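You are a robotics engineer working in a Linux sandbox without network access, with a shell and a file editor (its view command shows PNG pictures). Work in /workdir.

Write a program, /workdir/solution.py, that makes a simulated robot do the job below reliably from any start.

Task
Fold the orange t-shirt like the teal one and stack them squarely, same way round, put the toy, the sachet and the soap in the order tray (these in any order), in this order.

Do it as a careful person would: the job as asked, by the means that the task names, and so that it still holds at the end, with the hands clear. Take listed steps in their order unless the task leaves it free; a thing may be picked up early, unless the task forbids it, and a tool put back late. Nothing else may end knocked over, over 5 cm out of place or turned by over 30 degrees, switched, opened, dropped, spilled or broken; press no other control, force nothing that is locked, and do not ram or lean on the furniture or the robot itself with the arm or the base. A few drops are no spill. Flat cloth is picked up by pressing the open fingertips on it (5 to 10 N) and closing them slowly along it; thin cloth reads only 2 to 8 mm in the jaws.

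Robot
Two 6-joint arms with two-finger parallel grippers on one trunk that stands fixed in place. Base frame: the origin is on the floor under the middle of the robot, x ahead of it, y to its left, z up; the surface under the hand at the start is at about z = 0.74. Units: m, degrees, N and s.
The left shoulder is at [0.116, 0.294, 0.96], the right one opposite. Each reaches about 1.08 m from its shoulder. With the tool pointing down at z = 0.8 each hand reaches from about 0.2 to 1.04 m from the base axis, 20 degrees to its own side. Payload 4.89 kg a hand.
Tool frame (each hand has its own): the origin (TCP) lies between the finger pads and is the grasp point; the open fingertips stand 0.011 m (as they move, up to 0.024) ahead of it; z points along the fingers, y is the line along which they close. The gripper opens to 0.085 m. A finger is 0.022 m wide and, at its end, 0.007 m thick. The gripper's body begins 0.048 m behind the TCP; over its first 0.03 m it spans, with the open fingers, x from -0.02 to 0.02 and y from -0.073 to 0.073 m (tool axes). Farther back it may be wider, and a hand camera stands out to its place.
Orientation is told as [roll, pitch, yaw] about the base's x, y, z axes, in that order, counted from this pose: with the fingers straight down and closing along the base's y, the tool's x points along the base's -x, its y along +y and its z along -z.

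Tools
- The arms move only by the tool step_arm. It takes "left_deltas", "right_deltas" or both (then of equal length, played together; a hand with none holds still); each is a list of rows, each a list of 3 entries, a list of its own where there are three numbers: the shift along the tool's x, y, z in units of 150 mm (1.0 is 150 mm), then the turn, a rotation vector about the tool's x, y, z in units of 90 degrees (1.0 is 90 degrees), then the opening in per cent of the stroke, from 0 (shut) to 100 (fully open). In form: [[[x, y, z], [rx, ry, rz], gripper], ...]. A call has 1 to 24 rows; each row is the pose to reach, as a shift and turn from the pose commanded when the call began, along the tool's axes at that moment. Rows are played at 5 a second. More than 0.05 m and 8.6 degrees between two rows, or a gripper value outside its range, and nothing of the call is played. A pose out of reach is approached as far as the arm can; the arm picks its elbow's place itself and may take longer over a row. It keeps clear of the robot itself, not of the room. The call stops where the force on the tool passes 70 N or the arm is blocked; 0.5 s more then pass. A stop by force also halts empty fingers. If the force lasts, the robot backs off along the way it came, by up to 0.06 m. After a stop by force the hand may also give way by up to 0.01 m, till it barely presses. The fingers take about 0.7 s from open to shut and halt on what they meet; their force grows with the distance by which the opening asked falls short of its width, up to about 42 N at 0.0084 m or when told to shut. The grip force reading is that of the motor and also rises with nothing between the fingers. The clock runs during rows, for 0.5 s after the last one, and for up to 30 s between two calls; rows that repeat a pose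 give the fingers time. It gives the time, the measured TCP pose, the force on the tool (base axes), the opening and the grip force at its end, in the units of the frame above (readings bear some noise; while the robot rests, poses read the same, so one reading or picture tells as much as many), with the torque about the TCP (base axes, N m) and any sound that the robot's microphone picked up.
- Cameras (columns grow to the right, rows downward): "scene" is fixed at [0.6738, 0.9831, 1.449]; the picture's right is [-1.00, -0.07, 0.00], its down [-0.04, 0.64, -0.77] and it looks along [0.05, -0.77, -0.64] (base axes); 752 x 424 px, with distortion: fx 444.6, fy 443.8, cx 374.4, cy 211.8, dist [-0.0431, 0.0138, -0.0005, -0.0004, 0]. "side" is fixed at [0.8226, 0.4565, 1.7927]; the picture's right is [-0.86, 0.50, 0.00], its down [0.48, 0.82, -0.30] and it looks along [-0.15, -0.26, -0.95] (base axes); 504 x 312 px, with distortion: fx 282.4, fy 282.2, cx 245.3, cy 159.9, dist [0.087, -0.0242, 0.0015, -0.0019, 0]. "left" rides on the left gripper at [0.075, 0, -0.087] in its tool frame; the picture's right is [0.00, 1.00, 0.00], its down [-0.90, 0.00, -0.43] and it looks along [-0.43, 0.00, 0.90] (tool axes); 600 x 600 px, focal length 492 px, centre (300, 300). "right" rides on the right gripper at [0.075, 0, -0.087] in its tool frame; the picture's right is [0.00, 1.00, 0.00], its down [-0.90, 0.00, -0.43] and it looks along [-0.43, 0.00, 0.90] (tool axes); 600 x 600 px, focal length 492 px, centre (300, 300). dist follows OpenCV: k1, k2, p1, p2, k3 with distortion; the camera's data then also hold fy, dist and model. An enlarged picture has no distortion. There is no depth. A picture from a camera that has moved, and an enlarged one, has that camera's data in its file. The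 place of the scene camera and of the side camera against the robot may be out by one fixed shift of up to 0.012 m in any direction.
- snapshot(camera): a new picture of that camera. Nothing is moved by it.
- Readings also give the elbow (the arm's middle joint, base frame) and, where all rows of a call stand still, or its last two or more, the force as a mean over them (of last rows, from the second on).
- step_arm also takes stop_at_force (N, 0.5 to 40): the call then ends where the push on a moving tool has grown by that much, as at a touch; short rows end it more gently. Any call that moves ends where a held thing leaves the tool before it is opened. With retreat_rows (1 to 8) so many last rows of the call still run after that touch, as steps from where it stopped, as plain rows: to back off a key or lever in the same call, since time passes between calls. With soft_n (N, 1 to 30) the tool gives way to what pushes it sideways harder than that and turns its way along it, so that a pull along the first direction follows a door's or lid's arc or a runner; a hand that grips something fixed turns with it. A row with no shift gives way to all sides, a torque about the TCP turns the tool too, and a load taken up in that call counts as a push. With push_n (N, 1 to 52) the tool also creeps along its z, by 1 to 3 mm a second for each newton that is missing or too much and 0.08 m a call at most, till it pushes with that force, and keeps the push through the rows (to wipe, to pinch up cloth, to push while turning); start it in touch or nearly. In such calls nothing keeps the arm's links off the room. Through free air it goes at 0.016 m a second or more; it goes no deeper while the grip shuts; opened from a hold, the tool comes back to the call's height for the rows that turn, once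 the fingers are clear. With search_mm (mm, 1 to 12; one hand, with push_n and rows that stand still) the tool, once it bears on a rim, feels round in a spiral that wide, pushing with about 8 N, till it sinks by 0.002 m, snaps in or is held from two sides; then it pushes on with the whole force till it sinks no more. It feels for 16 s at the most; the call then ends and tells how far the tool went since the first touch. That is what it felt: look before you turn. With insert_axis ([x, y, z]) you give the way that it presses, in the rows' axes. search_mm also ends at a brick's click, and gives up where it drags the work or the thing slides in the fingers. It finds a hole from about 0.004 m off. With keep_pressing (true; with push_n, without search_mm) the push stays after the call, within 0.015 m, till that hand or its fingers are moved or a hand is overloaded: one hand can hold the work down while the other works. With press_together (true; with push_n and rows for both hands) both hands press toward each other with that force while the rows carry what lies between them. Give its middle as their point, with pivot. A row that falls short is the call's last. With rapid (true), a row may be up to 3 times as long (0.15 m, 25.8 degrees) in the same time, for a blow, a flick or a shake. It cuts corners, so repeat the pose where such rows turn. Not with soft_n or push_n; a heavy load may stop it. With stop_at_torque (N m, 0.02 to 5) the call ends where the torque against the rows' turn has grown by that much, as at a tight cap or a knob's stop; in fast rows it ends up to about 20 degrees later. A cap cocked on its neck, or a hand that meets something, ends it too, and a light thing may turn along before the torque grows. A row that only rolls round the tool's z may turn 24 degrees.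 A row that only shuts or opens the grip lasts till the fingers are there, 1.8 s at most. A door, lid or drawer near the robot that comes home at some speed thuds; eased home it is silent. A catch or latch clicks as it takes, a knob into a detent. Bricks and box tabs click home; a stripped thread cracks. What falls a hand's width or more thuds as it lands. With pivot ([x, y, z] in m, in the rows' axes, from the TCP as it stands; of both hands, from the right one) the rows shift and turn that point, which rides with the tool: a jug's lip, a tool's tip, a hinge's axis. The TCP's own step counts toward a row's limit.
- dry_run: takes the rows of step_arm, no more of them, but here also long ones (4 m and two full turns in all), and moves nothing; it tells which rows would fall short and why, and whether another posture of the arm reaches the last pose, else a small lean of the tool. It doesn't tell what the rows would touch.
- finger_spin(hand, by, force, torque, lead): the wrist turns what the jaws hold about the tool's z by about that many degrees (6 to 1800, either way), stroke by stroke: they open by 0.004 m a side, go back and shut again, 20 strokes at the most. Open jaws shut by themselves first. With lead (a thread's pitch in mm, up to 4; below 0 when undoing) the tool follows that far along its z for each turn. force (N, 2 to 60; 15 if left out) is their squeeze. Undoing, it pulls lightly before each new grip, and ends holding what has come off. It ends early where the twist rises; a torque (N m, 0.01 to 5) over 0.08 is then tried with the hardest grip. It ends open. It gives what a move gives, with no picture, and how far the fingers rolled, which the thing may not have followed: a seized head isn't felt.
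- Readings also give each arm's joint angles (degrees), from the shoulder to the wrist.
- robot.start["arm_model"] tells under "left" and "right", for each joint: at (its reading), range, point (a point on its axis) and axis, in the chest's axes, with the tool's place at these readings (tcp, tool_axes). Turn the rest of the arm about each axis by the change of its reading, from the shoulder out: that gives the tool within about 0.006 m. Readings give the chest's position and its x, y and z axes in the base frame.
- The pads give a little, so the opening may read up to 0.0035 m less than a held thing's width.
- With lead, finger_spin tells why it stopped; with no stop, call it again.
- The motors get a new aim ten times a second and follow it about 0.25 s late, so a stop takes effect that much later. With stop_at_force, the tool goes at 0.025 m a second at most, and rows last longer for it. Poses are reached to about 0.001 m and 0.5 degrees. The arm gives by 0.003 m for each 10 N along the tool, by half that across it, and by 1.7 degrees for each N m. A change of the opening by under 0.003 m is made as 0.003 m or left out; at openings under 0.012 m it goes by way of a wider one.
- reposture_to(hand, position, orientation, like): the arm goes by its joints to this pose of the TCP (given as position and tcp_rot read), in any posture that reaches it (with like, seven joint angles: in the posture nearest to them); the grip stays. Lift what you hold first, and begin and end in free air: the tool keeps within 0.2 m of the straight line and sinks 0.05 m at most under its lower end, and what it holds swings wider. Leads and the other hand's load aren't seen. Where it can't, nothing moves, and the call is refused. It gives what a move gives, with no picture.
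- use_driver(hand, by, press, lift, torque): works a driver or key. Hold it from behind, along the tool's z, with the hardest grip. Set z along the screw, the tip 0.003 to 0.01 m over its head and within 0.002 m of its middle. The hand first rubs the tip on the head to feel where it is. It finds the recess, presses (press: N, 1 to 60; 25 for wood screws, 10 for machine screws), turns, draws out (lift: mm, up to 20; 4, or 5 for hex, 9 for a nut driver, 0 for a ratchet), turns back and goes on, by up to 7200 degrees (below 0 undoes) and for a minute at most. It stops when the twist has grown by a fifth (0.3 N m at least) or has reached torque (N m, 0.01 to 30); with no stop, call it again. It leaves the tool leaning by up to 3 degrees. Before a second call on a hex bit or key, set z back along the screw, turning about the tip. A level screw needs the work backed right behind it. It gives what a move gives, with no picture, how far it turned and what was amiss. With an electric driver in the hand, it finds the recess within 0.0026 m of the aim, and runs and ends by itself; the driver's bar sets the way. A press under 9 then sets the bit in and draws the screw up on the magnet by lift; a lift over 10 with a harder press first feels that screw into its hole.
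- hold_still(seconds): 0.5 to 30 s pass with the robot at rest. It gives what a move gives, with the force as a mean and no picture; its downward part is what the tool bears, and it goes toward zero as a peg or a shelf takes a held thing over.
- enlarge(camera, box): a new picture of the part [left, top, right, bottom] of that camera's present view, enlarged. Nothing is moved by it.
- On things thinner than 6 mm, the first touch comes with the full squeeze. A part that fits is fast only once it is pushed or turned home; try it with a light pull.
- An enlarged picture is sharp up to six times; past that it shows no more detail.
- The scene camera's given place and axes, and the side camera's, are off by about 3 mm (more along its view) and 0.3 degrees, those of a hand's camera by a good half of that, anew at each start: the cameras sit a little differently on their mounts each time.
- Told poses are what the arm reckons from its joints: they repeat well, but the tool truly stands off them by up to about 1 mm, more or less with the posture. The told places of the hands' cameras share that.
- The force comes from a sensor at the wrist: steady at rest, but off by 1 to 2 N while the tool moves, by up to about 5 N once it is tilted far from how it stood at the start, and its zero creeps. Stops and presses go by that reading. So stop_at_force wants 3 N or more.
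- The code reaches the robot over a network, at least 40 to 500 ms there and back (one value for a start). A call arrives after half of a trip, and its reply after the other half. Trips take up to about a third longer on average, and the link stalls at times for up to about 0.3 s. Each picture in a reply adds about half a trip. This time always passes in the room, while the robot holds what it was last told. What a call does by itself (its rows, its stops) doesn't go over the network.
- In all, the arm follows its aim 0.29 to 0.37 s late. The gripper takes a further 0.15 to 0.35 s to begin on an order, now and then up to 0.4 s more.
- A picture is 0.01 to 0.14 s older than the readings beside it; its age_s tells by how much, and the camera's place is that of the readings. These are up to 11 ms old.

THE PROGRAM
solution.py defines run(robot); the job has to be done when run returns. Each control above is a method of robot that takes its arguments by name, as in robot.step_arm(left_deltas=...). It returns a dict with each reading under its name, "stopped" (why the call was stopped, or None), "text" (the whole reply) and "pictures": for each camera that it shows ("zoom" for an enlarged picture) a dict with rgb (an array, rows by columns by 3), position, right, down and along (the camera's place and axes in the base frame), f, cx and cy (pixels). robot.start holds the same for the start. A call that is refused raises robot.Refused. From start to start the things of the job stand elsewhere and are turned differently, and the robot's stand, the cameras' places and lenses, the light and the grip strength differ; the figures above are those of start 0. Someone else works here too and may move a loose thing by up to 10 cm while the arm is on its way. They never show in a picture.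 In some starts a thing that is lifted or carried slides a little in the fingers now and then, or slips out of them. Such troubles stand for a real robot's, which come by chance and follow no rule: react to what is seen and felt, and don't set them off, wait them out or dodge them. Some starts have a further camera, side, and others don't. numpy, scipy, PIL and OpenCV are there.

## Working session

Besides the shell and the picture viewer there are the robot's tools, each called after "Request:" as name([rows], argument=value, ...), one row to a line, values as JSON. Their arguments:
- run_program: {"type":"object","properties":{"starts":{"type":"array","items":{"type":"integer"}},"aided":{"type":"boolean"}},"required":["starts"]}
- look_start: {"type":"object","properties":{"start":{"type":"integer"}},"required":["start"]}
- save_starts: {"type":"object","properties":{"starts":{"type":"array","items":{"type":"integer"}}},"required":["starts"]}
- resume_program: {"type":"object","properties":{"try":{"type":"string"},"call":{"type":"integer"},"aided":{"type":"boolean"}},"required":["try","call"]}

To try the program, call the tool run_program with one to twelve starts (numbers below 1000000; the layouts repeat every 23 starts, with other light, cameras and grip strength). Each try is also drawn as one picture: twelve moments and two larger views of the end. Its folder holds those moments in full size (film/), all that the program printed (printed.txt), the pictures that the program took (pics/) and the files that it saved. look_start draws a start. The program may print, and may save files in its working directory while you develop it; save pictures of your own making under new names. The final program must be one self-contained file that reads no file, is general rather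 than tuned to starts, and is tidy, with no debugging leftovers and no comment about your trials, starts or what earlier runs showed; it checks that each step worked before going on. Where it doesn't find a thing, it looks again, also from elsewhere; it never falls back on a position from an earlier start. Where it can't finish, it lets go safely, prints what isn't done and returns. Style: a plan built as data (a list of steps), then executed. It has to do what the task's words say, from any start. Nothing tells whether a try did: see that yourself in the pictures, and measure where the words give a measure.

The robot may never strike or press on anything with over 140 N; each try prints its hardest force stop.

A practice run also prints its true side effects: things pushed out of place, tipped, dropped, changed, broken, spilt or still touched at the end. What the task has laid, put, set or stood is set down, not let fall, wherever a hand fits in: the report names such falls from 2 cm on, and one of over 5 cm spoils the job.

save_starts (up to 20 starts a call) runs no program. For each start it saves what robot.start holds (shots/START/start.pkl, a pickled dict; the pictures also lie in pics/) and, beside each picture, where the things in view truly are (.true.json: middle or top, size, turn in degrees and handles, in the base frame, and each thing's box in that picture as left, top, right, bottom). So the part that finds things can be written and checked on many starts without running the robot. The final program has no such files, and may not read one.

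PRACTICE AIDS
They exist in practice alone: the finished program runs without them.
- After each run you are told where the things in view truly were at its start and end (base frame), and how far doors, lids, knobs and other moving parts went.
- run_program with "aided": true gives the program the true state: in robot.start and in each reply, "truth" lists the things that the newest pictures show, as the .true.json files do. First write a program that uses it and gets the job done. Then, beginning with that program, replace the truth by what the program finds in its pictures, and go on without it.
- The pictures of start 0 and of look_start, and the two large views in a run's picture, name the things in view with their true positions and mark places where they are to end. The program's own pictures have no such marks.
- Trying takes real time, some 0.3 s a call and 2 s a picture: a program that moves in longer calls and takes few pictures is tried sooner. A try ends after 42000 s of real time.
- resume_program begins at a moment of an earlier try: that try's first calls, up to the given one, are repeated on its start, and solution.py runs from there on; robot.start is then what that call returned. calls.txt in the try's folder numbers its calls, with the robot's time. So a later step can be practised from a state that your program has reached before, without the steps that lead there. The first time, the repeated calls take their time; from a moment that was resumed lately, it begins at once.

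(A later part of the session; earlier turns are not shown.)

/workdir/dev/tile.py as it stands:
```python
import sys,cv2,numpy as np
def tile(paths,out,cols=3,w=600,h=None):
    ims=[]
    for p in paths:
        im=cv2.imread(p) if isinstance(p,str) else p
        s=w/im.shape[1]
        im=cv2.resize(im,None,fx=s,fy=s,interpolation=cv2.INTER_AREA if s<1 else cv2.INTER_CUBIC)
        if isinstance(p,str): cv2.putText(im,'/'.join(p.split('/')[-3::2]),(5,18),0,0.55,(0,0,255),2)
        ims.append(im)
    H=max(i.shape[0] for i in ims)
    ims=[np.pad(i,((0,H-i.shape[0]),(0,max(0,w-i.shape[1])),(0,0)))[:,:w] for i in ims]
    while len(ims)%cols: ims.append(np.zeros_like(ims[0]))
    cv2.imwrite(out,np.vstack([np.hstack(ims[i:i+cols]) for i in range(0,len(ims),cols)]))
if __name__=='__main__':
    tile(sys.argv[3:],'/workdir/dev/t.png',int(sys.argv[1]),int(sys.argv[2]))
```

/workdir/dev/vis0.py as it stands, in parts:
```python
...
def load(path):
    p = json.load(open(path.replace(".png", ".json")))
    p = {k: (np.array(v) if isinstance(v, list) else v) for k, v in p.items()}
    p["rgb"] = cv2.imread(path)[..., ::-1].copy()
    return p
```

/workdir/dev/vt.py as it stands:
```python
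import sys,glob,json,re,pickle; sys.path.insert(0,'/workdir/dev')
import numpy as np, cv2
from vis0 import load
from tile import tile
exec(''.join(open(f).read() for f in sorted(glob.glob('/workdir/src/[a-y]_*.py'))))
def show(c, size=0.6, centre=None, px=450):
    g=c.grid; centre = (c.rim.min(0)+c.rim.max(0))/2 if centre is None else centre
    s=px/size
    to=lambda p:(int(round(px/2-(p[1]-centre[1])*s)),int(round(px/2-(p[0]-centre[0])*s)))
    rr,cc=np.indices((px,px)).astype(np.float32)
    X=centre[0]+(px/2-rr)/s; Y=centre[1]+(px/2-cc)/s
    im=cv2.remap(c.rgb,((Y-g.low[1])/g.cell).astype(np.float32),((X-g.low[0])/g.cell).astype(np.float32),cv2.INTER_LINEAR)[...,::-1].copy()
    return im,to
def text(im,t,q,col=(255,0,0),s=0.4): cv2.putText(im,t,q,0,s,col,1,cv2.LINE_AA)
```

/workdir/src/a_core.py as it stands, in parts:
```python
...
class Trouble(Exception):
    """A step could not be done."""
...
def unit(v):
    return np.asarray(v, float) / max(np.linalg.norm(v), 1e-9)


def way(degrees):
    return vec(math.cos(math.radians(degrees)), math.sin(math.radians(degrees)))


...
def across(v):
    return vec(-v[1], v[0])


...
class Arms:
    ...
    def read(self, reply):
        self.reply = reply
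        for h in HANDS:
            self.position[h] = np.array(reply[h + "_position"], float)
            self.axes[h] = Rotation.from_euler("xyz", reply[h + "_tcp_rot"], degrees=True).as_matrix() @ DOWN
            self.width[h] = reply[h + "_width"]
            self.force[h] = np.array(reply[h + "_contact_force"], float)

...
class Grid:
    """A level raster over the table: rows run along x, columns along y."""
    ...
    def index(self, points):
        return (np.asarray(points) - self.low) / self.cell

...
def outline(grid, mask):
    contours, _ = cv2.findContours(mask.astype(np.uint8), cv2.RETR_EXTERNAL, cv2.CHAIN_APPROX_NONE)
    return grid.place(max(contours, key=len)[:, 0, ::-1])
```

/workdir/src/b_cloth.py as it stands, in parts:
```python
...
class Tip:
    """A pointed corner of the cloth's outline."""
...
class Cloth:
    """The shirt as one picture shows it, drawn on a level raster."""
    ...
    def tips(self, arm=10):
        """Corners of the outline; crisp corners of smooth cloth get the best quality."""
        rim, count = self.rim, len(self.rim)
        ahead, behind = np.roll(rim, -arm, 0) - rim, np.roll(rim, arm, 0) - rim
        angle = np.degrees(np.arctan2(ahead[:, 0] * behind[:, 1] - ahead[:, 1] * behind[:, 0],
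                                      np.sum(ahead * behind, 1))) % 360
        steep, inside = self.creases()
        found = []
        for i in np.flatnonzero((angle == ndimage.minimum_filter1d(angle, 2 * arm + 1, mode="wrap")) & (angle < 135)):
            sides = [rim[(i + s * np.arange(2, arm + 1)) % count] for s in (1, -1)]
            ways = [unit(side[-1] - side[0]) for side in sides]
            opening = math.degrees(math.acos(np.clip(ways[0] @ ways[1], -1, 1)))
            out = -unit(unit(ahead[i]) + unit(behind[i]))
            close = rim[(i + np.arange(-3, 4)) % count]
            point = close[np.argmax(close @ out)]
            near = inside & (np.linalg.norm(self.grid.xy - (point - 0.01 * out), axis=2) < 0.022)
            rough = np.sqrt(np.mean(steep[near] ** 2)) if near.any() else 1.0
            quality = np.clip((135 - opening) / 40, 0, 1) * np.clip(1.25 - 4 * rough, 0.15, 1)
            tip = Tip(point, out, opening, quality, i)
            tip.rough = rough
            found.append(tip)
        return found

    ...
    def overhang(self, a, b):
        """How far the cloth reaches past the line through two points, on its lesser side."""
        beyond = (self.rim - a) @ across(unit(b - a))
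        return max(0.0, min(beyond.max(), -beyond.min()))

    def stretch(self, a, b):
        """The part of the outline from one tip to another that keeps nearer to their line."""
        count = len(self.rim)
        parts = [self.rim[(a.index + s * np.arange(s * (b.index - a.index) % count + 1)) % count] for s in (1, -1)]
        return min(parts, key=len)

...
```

View /workdir/dev/t.png

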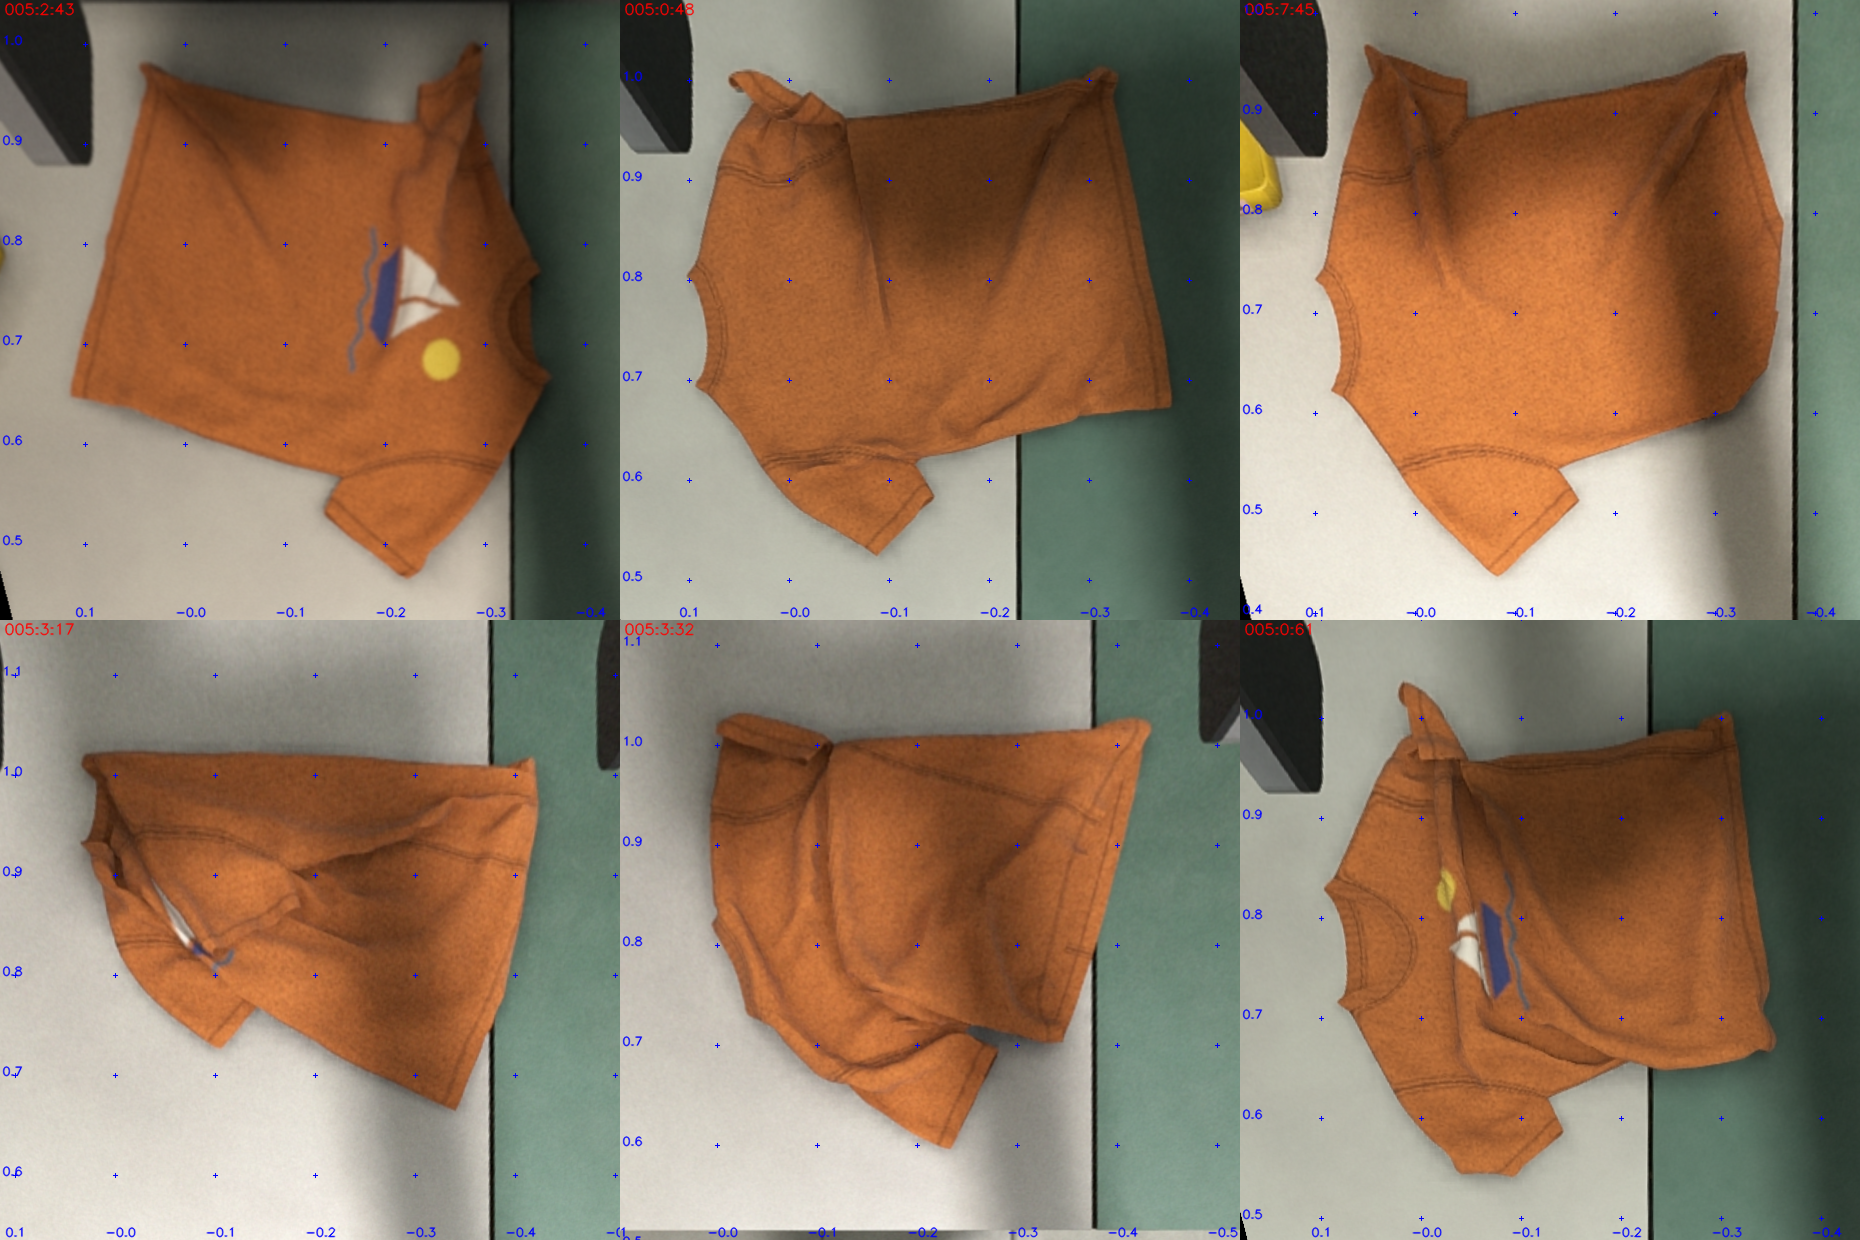

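```bash
cd /workdir; for s in 0 3 8 2 7 5 10; do echo "== $s"; grep -E "TRUTH|^pair|STOP|dump" runs/005_start$s/log.txt | sed -e 's/   TRUTH//' -e 's/, /,/g' | cut -c1-250 | head -7; done; for s in 0 1 2 3 4 5 6 7 8 9 10 11; do echo -n "$s: "; grep -E " 4r " runs/005_start$s/log.txt | grep -oE "F\[[^]]*\] w[0-9.]+ g[0-9.]+" | sed -E 's/F\[[^,]*,[^,]*,/F/' | tr '\n' '|'; echo; done
```

```text
== 0
pair [0.724 0.12 ] [0.521 0.047] score 2.55 cuff None yaws [-129,-41]
[26] 5r t=22.1 real=259 l [0.44,0.032,1.16] [0,0,-90] F[-0.1,-1.8,-0.7] w0.0036 g14.2 | r [0.44,-0.433,1.16] [0,0,90] F[0.4,2.2,-0.9] w0.0017 g28.6 STOP stopped in row 4 (left hand): the force on the tool changed by as much as was asked; the c 
 [[0.467,-0.442,0.916],[0.453,-0.45,1.058],[0.414,-0.092,0.959],[0.466,-0.081,0.833]] neck [0.43,0.017,1.096] open 0.14 top 1.151
 [[0.693,-0.447,0.742],[0.843,-0.446,0.748],[0.716,-0.096,0.755],[0.606,-0.079,0.741]] neck [0.875,0.01,0.742] open 0.63 top 0.769
pair [ 0.596 -0.088] [ 0.689 -0.452] score 4.15 cuff left yaws [-9,53]
 [[0.442,-0.329,1.218],[0.419,-0.364,0.917],[0.471,-0.105,0.741],[0.443,0.045,1.212]] neck [0.46,0.063,0.957] open 0.13 top 1.23
 [[0.996,-0.325,0.746],[0.697,-0.374,0.742],[0.553,-0.084,0.741],[0.989,0.051,0.76]] neck [0.751,0.085,0.742] open 0.86 top 0.781
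== 3
pair [0.885 0.057] [ 0.718 -0.079] score 2.491 cuff None yaws [-114,-21]
[8] 5r t=22.5 real=201 l [0.54,0.032,1.16] [0,0,-90] F[-0.5,-1.4,-0.4] w0.0032 g3.7 | r [0.541,-0.431,1.161] [0,0,90] F[-1.3,0.7,-0.6] w0.0013 g38.2 STOP stopped in row 4 (right hand): the force on the tool changed by as much as was asked; the  
 [[0.545,-0.369,0.899],[0.56,-0.407,1.03],[0.497,-0.089,0.959],[0.585,-0.083,0.827]] neck [0.537,0.022,1.086] open 0.19 top 1.148
 [[0.773,-0.378,0.738],[0.905,-0.399,0.742],[0.823,-0.094,0.772],[0.741,-0.097,0.741]] neck [0.985,0.019,0.742] open 0.65 top 0.774
pair [ 0.729 -0.106] [ 0.667 -0.34 ] score 2.83 cuff None yaws [11,24]
[19] 5r t=51.0 real=201 l [0.542,0.031,1.16] [0,0,-90] F[-0.2,-2.8,-0.6] w0.0032 g37.8 | r [0.541,-0.432,1.159] [0,0,90] F[-1.3,1.4,-0.9] w0.0027 g8.1 STOP stopped in row 4 (left hand): the force on the tool changed by as much as was asked; the c 
 [[0.526,-0.375,1.055],[0.533,-0.374,0.918],[0.535,-0.216,0.741],[0.541,0.031,1.134]] neck [0.559,-0.026,0.875] open 0.16 top 1.147
== 8
pair [0.742 0.087] [ 0.557 -0.022] score 2.55 cuff None yaws [-121,-28]
[28] 5r t=24.4 real=226 l [0.4,0.043,1.159] [0,0,-90] F[0.8,-3.4,-0.3] w0.0031 g25.7 | r [0.402,-0.443,1.16] [0,0,90] F[-0.1,4.2,0.0] w0.0017 g25.4 STOP stopped in row 4 (left hand): the force on the tool changed by as much as was asked; the c 
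 [[0.42,-0.374,0.903],[0.417,-0.414,1.032],[0.358,-0.093,0.968],[0.442,-0.087,0.835]] neck [0.404,0.025,1.09] open 0.17 top 1.15
 [[0.638,-0.384,0.748],[0.76,-0.42,0.744],[0.68,-0.097,0.776],[0.61,-0.09,0.741]] neck [0.825,0.022,0.742] open 0.64 top 0.778
pair [ 0.599 -0.091] [ 0.546 -0.325] score 2.89 cuff None yaws [-2,6]
[39] 5r t=48.5 real=198 l [0.401,0.019,1.16] [0,0,-90] F[0.2,-2.7,-0.8] w0.0031 g25.8 | r [0.401,-0.419,1.16] [0,0,90] F[-0.8,3.4,-0.5] w0.0031 g26.6 STOP stopped in row 4 (left hand): the force on the tool changed by as much as was asked; the c 
 [[0.388,-0.38,1.065],[0.398,-0.375,0.942],[0.425,-0.253,0.741],[0.4,0.022,1.142]] neck [0.408,-0.032,0.885] open 0.16 top 1.153
== 2
pair [ 0.602 -0.002] [ 0.389 -0.047] score 2.606 cuff None yaws [-140,-49]
[8] 5r t=22.1 real=206 l [0.4,0.048,1.16] [0,0,-90] F[0.7,-2.9,-0.3] w0.0044 g4.8 | r [0.402,-0.448,1.16] [0,0,90] F[0.6,3.3,-0.6] w0.0017 g19.8 STOP stopped in row 4 (left hand): the force on the tool changed by as much as was asked; the c 
 [[0.359,-0.348,0.917],[0.399,-0.415,1.03],[0.361,-0.094,0.963],[0.443,-0.081,0.835]] neck [0.4,0.027,1.096] open 0.19 top 1.148
 [[0.642,-0.36,0.757],[0.76,-0.41,0.742],[0.682,-0.109,0.773],[0.587,-0.103,0.741]] neck [0.837,0.003,0.743] open 0.6 top 0.778
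pair [0.89 0.01] [ 0.576 -0.109] score 2.699 cuff None yaws [44,1]
[19] 4r t=42.9 real=109 l [0.401,-0.027,1.159] [0,0,75] F[0.5,-1.8,-0.9] w0.0036 g19.4 | r [0.4,-0.374,1.158] [0,0,90] F[1.1,2.0,-0.2] w0.0032 g19.6 STOP stopped in row 1 (left hand): the force on the tool changed by as much as was asked; the c 
 [[0.351,-0.346,0.789],[0.44,-0.118,0.742],[0.452,-0.165,1.012],[0.4,-0.383,1.132]] neck [0.387,-0.072,1.141] open 0.12 top 1.159
== 7
pair [ 0.651 -0.022] [ 0.488 -0.162] score 2.612 cuff None yaws [-108,-22]
[8] 5r t=20.2 real=333 l [0.401,0.028,1.159] [0,0,-90] F[0.6,-3.1,-0.1] w0.0032 g44.0 | r [0.401,-0.428,1.158] [0,0,90] F[0.1,3.1,0.0] w0.002 g44.0 STOP stopped in row 4 (right hand): the force on the tool changed by as much as was asked; the  
 [[0.414,-0.433,0.918],[0.417,-0.448,1.055],[0.369,-0.1,0.967],[0.409,-0.063,0.836]] neck [0.397,0.012,1.111] open 0.14 top 1.153
 [[0.658,-0.439,0.742],[0.79,-0.443,0.742],[0.677,-0.099,0.756],[0.563,-0.065,0.742]] neck [0.837,0.011,0.742] open 0.61 top 0.774
pair [ 0.555 -0.074] [ 0.656 -0.446] score 4.167 cuff left yaws [-15,55]
 [[0.402,-0.329,1.215],[0.47,-0.363,0.933],[0.425,-0.103,0.741],[0.403,0.049,1.215]] neck [0.42,0.067,0.956] open 0.13 top 1.229
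 [[0.946,-0.328,0.761],[0.735,-0.319,0.742],[0.465,-0.088,0.741],[0.963,0.045,0.751]] neck [0.692,0.076,0.742] open 0.88 top 0.769
== 5
pair [ 0.691 -0.044] [ 0.477 -0.076] score 2.549 cuff None yaws [-143,-53]
[7] 13r t=13.9 real=102 l [0.625,-0.059,0.911] [0,0,-132] F[-0.2,-0.5,-0.1] w0.0044 g5.8 | r [0.466,-0.126,0.91] [0,0,-23] F[-0.1,0.0,0.1] w0.0 g20.3 STOP stopped in row 5 (right hand): the held thing left the tool; the commanded pose is now the 
dump ['left']
 [[0.484,-0.085,0.742],[0.534,-0.154,0.746],[0.668,-0.129,0.757],[0.574,-0.117,0.741]] neck [0.81,-0.177,0.758] open 0.26 top 0.811
pair [ 0.439 -0.162] [ 0.848 -0.189] score 2.067 cuff None yaws [10,34]
[17] 3r t=44.1 real=137 l [0.4,0.052,1.158] [0,0,-90] F[0.2,-2.1,0.0] w0.0036 g24.7 | r [0.4,-0.453,1.16] [0,0,-90] F[-0.2,2.6,-0.3] w0.0044 g4.3 STOP stopped in row 2 (right hand): the force on the tool changed by as much as was asked; the  
 [[0.397,0.074,1.05],[0.419,-0.002,0.959],[0.398,-0.335,0.969],[0.387,-0.269,0.89]] neck [0.401,-0.436,1.121] open 0.14 top 1.156
== 10
pair [0.863 0.068] [0.657 0.005] score 2.473 cuff None yaws [-137,-43]
[8] 5r t=23.5 real=241 l [0.49,0.029,1.161] [0,0,-90] F[0.5,-0.4,0.0] w0.0032 g32.4 | r [0.491,-0.43,1.16] [0,0,90] F[0.1,-0.5,1.0] w0.0016 g0.0 STOP stopped in row 4 (left hand): the force on the tool changed by as much as was asked; the c 
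 [[0.464,0.144,0.738],[0.455,0.156,0.745],[0.438,0.069,0.955],[0.496,0.138,0.862]] neck [0.499,0.03,1.113] open 0.13 top 1.154
dump ['left']
 [[0.588,-0.035,0.742],[0.585,-0.111,0.755],[0.761,-0.217,0.788],[0.696,-0.125,0.762]] neck [0.903,-0.188,0.765] open 0.33 top 0.801
pair [ 0.592 -0.025] [ 0.559 -0.236] score 2.748 cuff None yaws [-56,38]
[20] 5r t=55.1 real=46 l [0.489,-0.086,1.159] [0,0,-90] F[0.2,-2.7,0.1] w0.004 g6.5 | r [0.493,-0.315,1.158] [1,-1,90] F[-0.2,3.2,0.4] w0.0032 g32.4 STOP stopped in row 1 (right hand): the force on the tool changed by as much as was asked; the  
0: F0.7] w0.0036 g14.7|F6.9] w0.0027 g32.5|F4.3] w0.004 g9.7|F4.0] w0.004 g6.4|F5.2] w0.0044 g41.4|F4.8] w0.0027 g10.8|
1: F2.3] w0.0024 g43.6|F7.2] w0.0036 g11.3|F3.6] w0.0032 g43.5|F7.4] w0.0044 g44.2|F7.8] w0.0048 g13.1|F4.3] w0.0028 g10.4|F-0.4] w0.0048 g11.3|F0.2] w0.0028 g9.3|
2: F0.5] w0.0048 g5.2|F6.2] w0.0036 g2.4|F1.7] w0.0036 g20.0|F3.9] w0.0036 g19.9|F-0.9] w0.0036 g19.4|F-0.2] w0.0032 g19.6|F4.6] w0.004 g5.1|F4.4] w0.004 g19.6|
3: F4.6] w0.0035 g5.7|F5.3] w0.0015 g37.7|F4.3] w0.0047 g4.5|F6.3] w0.0027 g8.8|F3.5] w0.0035 g4.4|F1.8] w0.004 g5.3|
4: F3.1] w0.0039 g12.1|F8.9] w0.0027 g8.8|F2.3] w0.0045 g6.9|F2.5] w0.0024 g44.1|F0.1] w0.0045 g5.6|F-0.3] w0.0024 g43.8|F3.6] w0.0036 g16.3|F2.1] w0.0039 g7.0|F0.0] w0.0033 g16.3|F-0.6] w0.0039 g7.3|
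5: F3.1] w0.0044 g5.6|F5.9] w0.0044 g2.5|F7.6] w0.0036 g24.9|F1.6] w0.0044 g4.3|F4.3] w0.002 g24.2|F2.8] w0.0048 g2.4|
6: F2.1] w0.0033 g31.6|F7.0] w0.0024 g10.0|F6.1] w0.0045 g8.1|F7.3] w0.0048 g6.3|F-0.6] w0.0039 g8.1|F-0.3] w0.0039 g4.7|F5.1] w0.0033 g32.0|F6.1] w0.0036 g31.5|
7: F2.0] w0.0032 g44.0|F8.5] w0.0024 g44.2|F4.3] w0.004 g10.8|F5.7] w0.0044 g11.3|F5.6] w0.0032 g43.8|F3.9] w0.0024 g43.8|
8: F2.8] w0.0031 g25.8|F5.7] w0.0017 g26.2|F4.7] w0.0031 g25.6|F7.2] w0.0037 g25.7|F-0.3] w0.0031 g25.5|F-0.5] w0.0044 g25.8|
9: F0.4] w0.0042 g11.9|F8.9] w0.0027 g9.1|F2.8] w0.0034 g11.5|F3.0] w0.0023 g33.1|F-0.3] w0.0034 g10.9|F0.1] w0.0023 g32.7|F2.1] w0.0034 g33.3|F3.5] w0.003 g32.4|
10: F3.2] w0.0036 g32.2|F2.3] w0.004 g7.2|F2.5] w0.004 g6.5|F6.2] w0.0032 g33.0|F5.3] w0.0036 g33.1|F19.8] w0.01 g28.4|
11: F2.5] w0.0043 g6.9|F2.7] w0.0028 g9.8|F3.0] w0.0032 g32.6|F5.5] w0.0024 g32.9|F2.2] w0.0032 g32.9|F3.4] w0.0041 g9.5|F-0.8] w0.0028 g33.1|F-0.2] w0.0041 g8.7|
```

```bash
cd /workdir; python3 dev/tile.py 3 600 $(for s in 3 0 8; do ls runs/005_start$s/pics/*_scene.png | tail -n +2 | head -3; done)
```

```text
(no output)
```

View /workdir/dev/t.png

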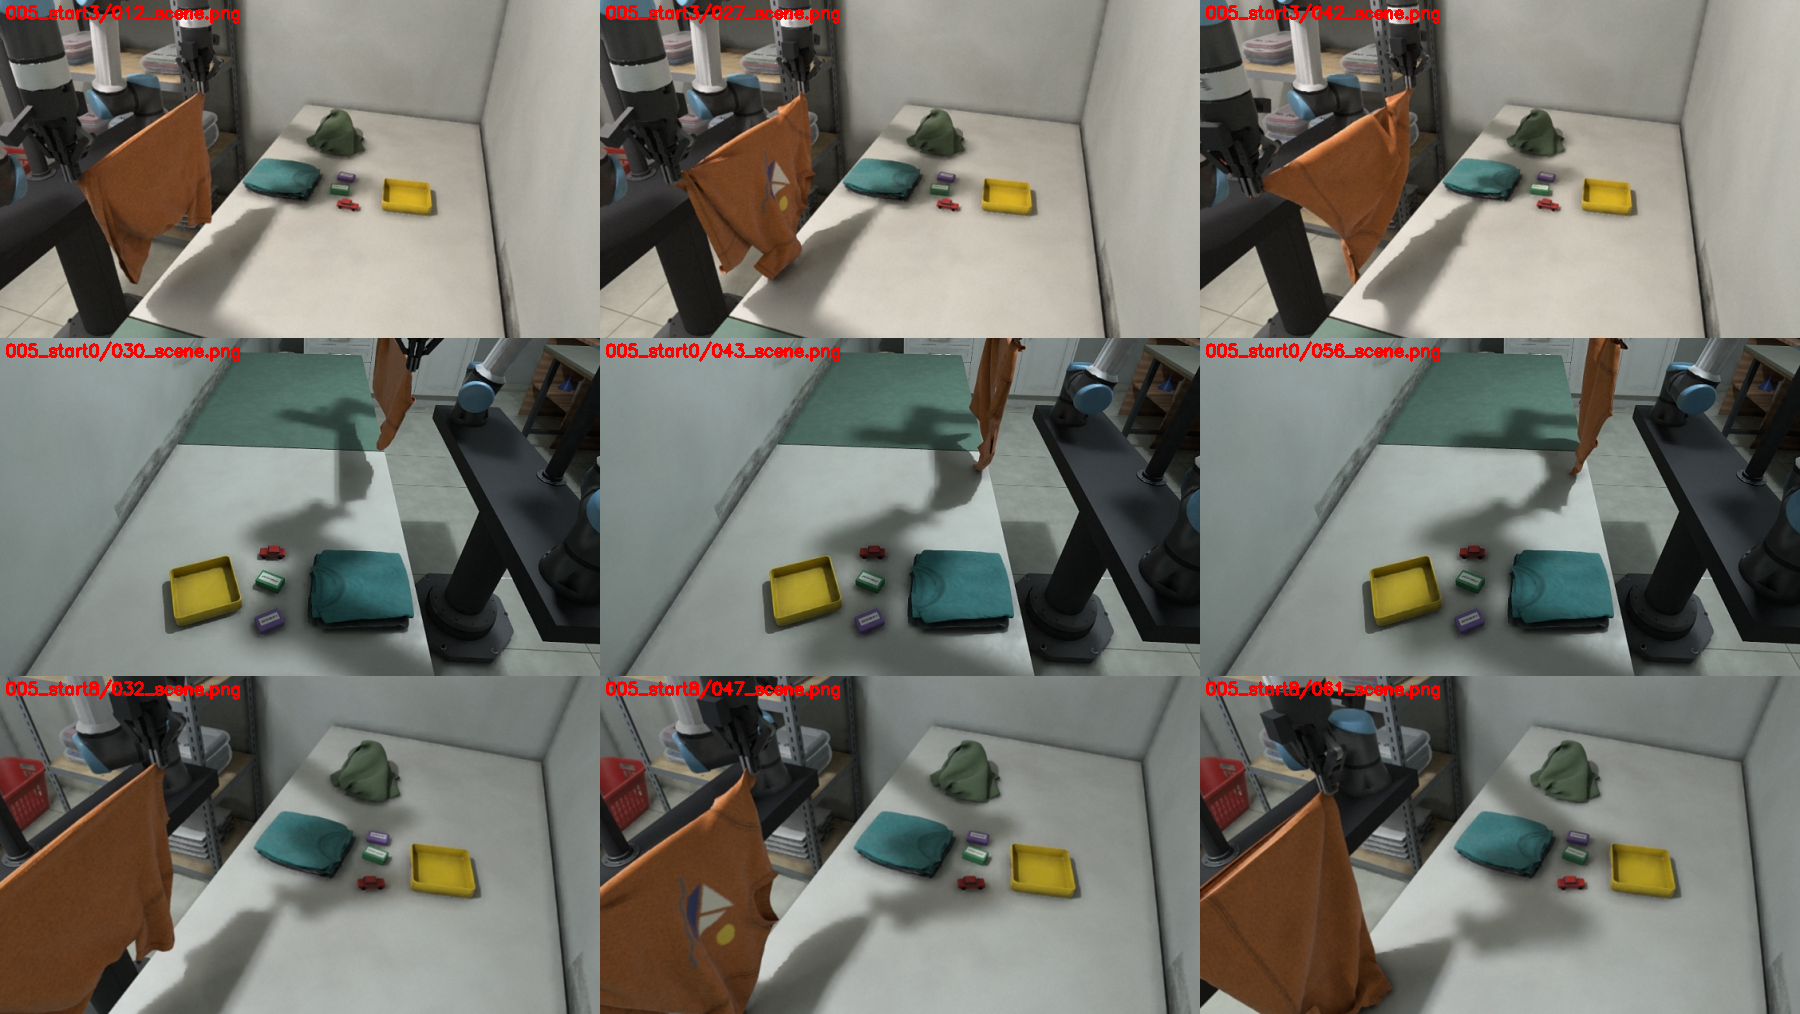

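```bash
cd /workdir; python3 - <<'E'
s=open('src/b_cloth.py').read()
s=s[:s.index("    def stretch(self, a, b):")]
s=s.replace('''            tip = Tip(point, out, opening, quality, i)
            tip.rough = rough
            found.append(tip)
''','''            found.append(Tip(point, out, opening, quality, i))
''')
s+='''    def follow(self, tip, sense, length):
        """The outline from a tip on, in one sense, for a length."""
        return self.rim[(tip.index + sense * np.arange(int(length / self.STEP) + 1)) % len(self.rim)]

    def between(self, a, b):
        """Sense and length of the shorter way along the outline from one tip to another."""
        steps = (b.index - a.index + len(self.rim) // 2) % len(self.rim) - len(self.rim) // 2
        return (1 if steps > 0 else -1), abs(steps) * self.STEP

    def profile(self, tip, sense, length):
        """Run along, and depth inside, the chord of a stretch of the outline."""
        path = self.follow(tip, sense, length) - tip.point
        along = unit(path[-1])
        return path @ along, path @ across(along) * sense

    def is_flank(self, cuff, hem):
        """Whether the outline runs from a cuff's upper corner along cuff and side seam to the hem's corner."""
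        span = np.linalg.norm(hem.point - cuff.point)
        sense, length = self.between(cuff, hem)
        if not 0.30 < span < 0.41 or length > 1.4 * span or self.overhang(cuff.point, hem.point) > 0.03:
            return False
        run, depth = self.profile(cuff, sense, length)
        sleeve, armpit, body = (run > 0.03) & (run < 0.075), (run > 0.06) & (run < 0.17), run > span - 0.08
        notch = depth[armpit].max()
        return (max(depth[sleeve].min() + 0.02, depth[body].max() + 0.012, 0.035) < notch < 0.12
                and depth[run > 0.17].min() > -0.012)

    def is_shoulders(self, cuff, collar):
        """Whether the outline runs from a cuff's upper corner over shoulder and neck to the far collar point."""
        span = np.linalg.norm(collar.point - cuff.point)
        sense, length = self.between(cuff, collar)
        if not 0.26 < span < 0.37 or not 0.30 < length < 0.43:
            return False
        run, depth = self.profile(cuff, sense, 0.18)
        if run[-1] < 0.165 or depth.max() > 0.007:
            return False
        _, bulge = self.profile(cuff, sense, length)
        _, armpit = self.profile(cuff, -sense, 0.24)
        return bulge.min() < -0.02 and armpit[10:85].max() > 0.018

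    def neck(self, toward):
        """The middle between the collar points at the end that faces a direction, or None."""
        hull = cv2.convexHull(self.rim.astype(np.float32), returnPoints=False)[:, 0]
        hull = np.sort(hull)
        for i, j in zip(hull, np.roll(hull, -1)):
            chord = self.rim[j] - self.rim[i]
            notch = (self.rim[np.arange(i, i + (j - i) % len(self.rim)) % len(self.rim)] - self.rim[i]) @ across(unit(chord))
            if 0.07 < np.linalg.norm(chord) < 0.145 and -across(unit(chord)) @ toward > 0.9 and 0.006 < notch.max() < 0.04:
                return (self.rim[i] + self.rim[j]) / 2
        return None

    def side(self, origin, along, out, start, end):
        """The straight line that best follows one side: a point of it, its direction, and how far the side strays."""
        run, reach = (self.rim - origin) @ along, (self.rim - origin) @ out
        marks = np.arange(start, end, 0.005)
        found = np.array([(t, reach[np.abs(run - t) < 0.004].max()) for t in marks if np.any(np.abs(run - t) < 0.004)])
        if len(found) < max(3, len(marks) // 2):
            raise Trouble("a side of the shirt is not where it should be")
        line = optimize.least_squares(lambda p: p[0] + p[1] * found[:, 0] - found[:, 1],
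                                      [np.median(found[:, 1]), 0.0], loss="soft_l1", f_scale=0.002)
        return origin + line.x[0] * out, unit(along + line.x[1] * out), np.abs(line.fun).max()

    def farthest(self, direction, where=None):
        rim = self.rim if where is None else self.rim[where]
        return rim[np.argmax(rim @ direction)]
'''
open('src/b_cloth.py','w').write(s)
E
cat > dev/t3.py <<'E'
exec(open('/workdir/dev/vt.py').read())
G=Grid((0.2,-0.8),(1.3,0.3),0.001); ims=[]
fs=[f for s in range(12) for f in sorted(glob.glob(f'runs/005_start{s}/pics/*_right.png'))[1:]]+[f'runs/004_start{s}/pics/{n:03d}_right.png' for s,n in [(1,13),(3,11),(5,13),(7,14)]]
for f in fs:
    p=load(f)
    if p['position'][2]<1.25: continue
    c=Cloth(p,G,0.743); im,to=show(c,0.66,px=230); text(im,f[5:8]+f.split('start')[1].split('/')[0]+':'+f[-13:-10],(4,12),(0,0,255))
    T=c.tips()
    for a in T:
        cv2.circle(im,to(a.point),2,(255,255,255),-1)
        for b in T:
            if a is b: continue
            if c.is_flank(a,b): cv2.arrowedLine(im,to(a.point),to(b.point),(255,0,0),2 if min(a.quality,b.quality)>.3 else 1,tipLength=0.06)
            if c.is_shoulders(a,b): cv2.arrowedLine(im,to(a.point),to(b.point),(0,255,0),2,tipLength=0.06)
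    for d in (90,-90,60,120,-60,-120):
        n=c.neck(way(d))
        if n is not None: cv2.circle(im,to(n),4,(255,0,255),-1)
    ims.append(im)
tile(ims,'dev/t.png',8,230)
E
python3 dev/t3.py
```

```text
(no output)
```

View /workdir/dev/t.png

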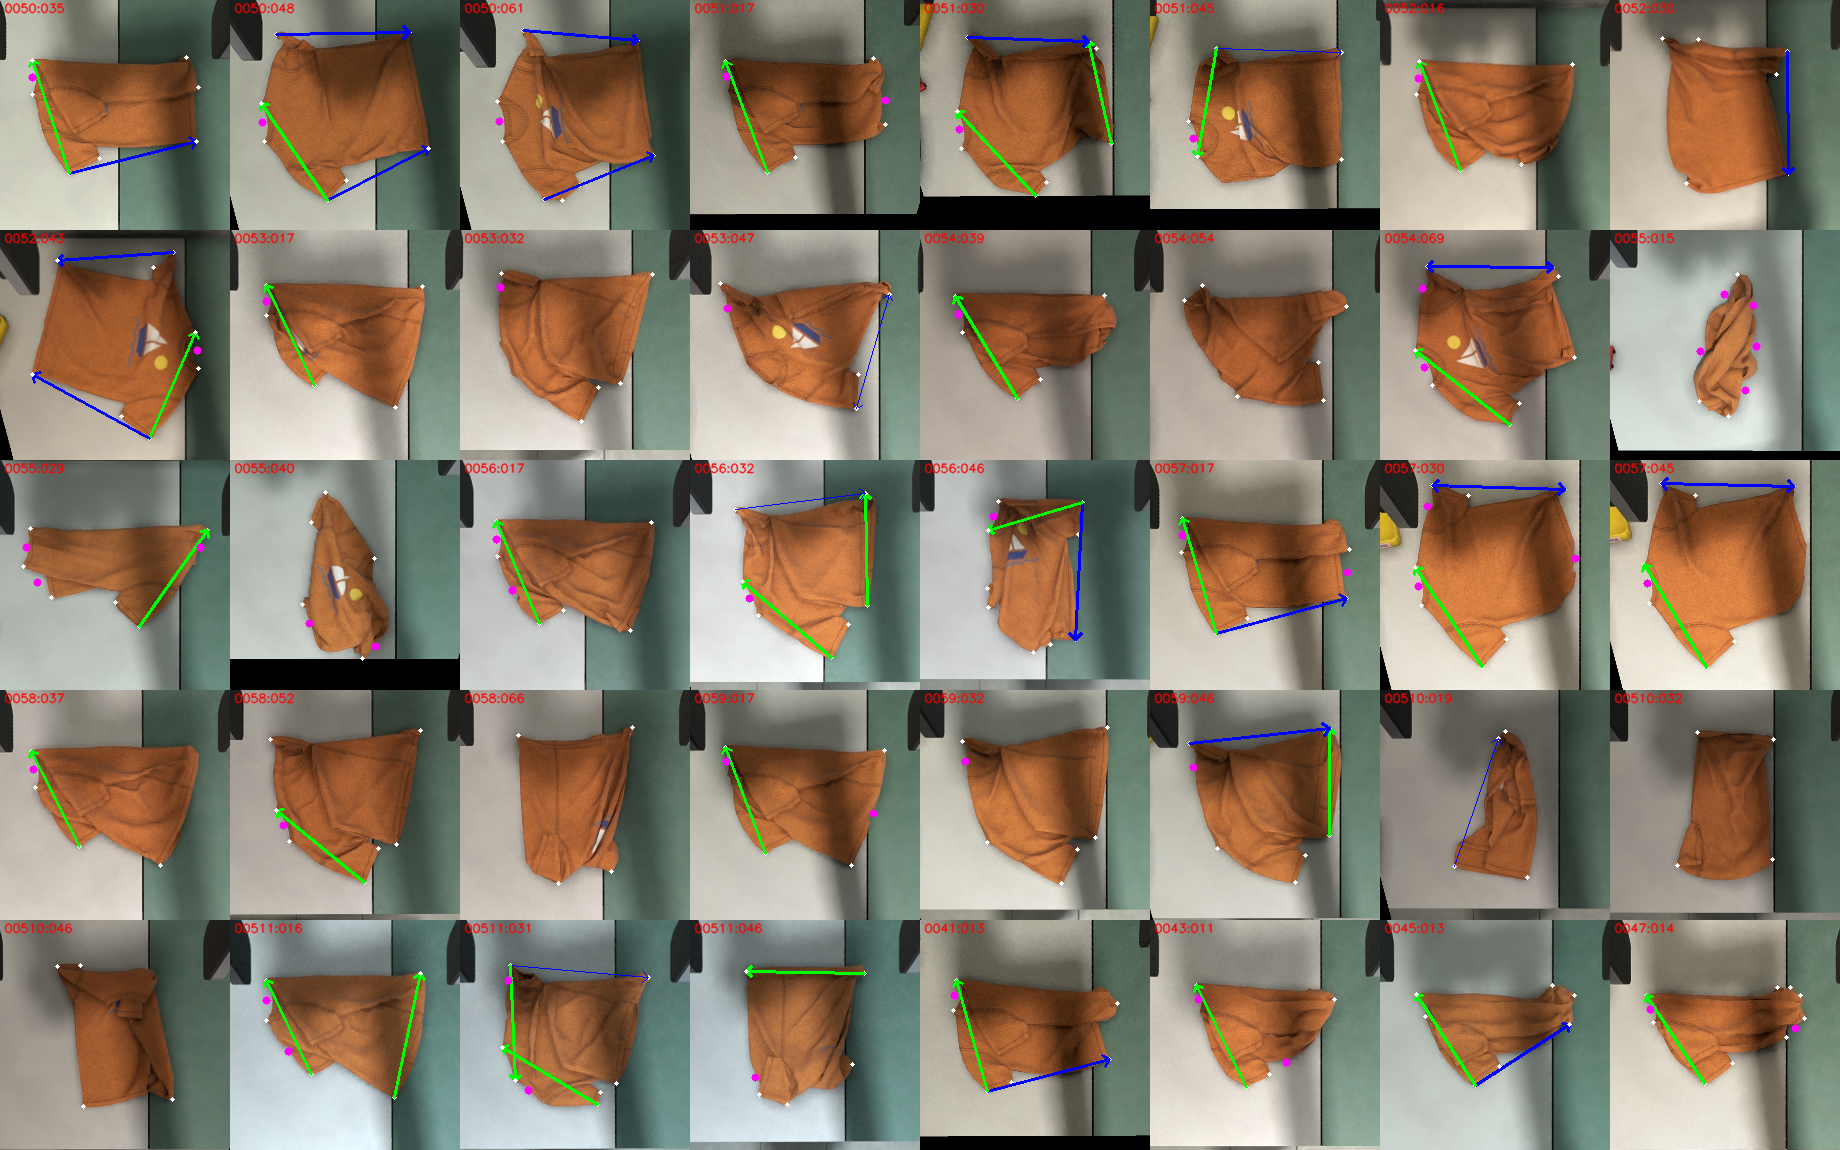

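```bash
cd /workdir; ls; ls src dev runs | head -120; wc -l src/*.py dev/*.py
```

```text
__pycache__
dev
pics
runs
shots
solution.py
src
start0
dev:
big.py
build.sh
devkit.py
e1.py
e2.py
e3.py
kin.py
lib0.py
looks.py
m.png
m3.py
m3b.py
m_left.png
m_right.png
mock.py
mont.py
mont2.py
t.png
t1.py
t2.py
t3.py
tile.py
vis0.py
vt.py

runs:
002_start0
003_start0
003_start1
004_start0
004_start1
004_start10
004_start11
004_start2
004_start3
004_start4
004_start5
004_start6
004_start7
004_start8
004_start9
005_start0
005_start1
005_start10
005_start11
005_start2
005_start3
005_start4
005_start5
005_start6
005_start7
005_start8
005_start9

src:
a_core.py
b_cloth.py
c_hands.py
  289 src/a_core.py
  138 src/b_cloth.py
   69 src/c_hands.py
   15 dev/big.py
   35 dev/devkit.py
   50 dev/e1.py
   78 dev/e2.py
  153 dev/e3.py
    9 dev/kin.py
   93 dev/lib0.py
   16 dev/looks.py
   13 dev/m3.py
   11 dev/m3b.py
   48 dev/mock.py
   10 dev/mont.py
   16 dev/mont2.py
   11 dev/t1.py
    8 dev/t2.py
   19 dev/t3.py
   15 dev/tile.py
   33 dev/vis0.py
   14 dev/vt.py
 1143 total
```

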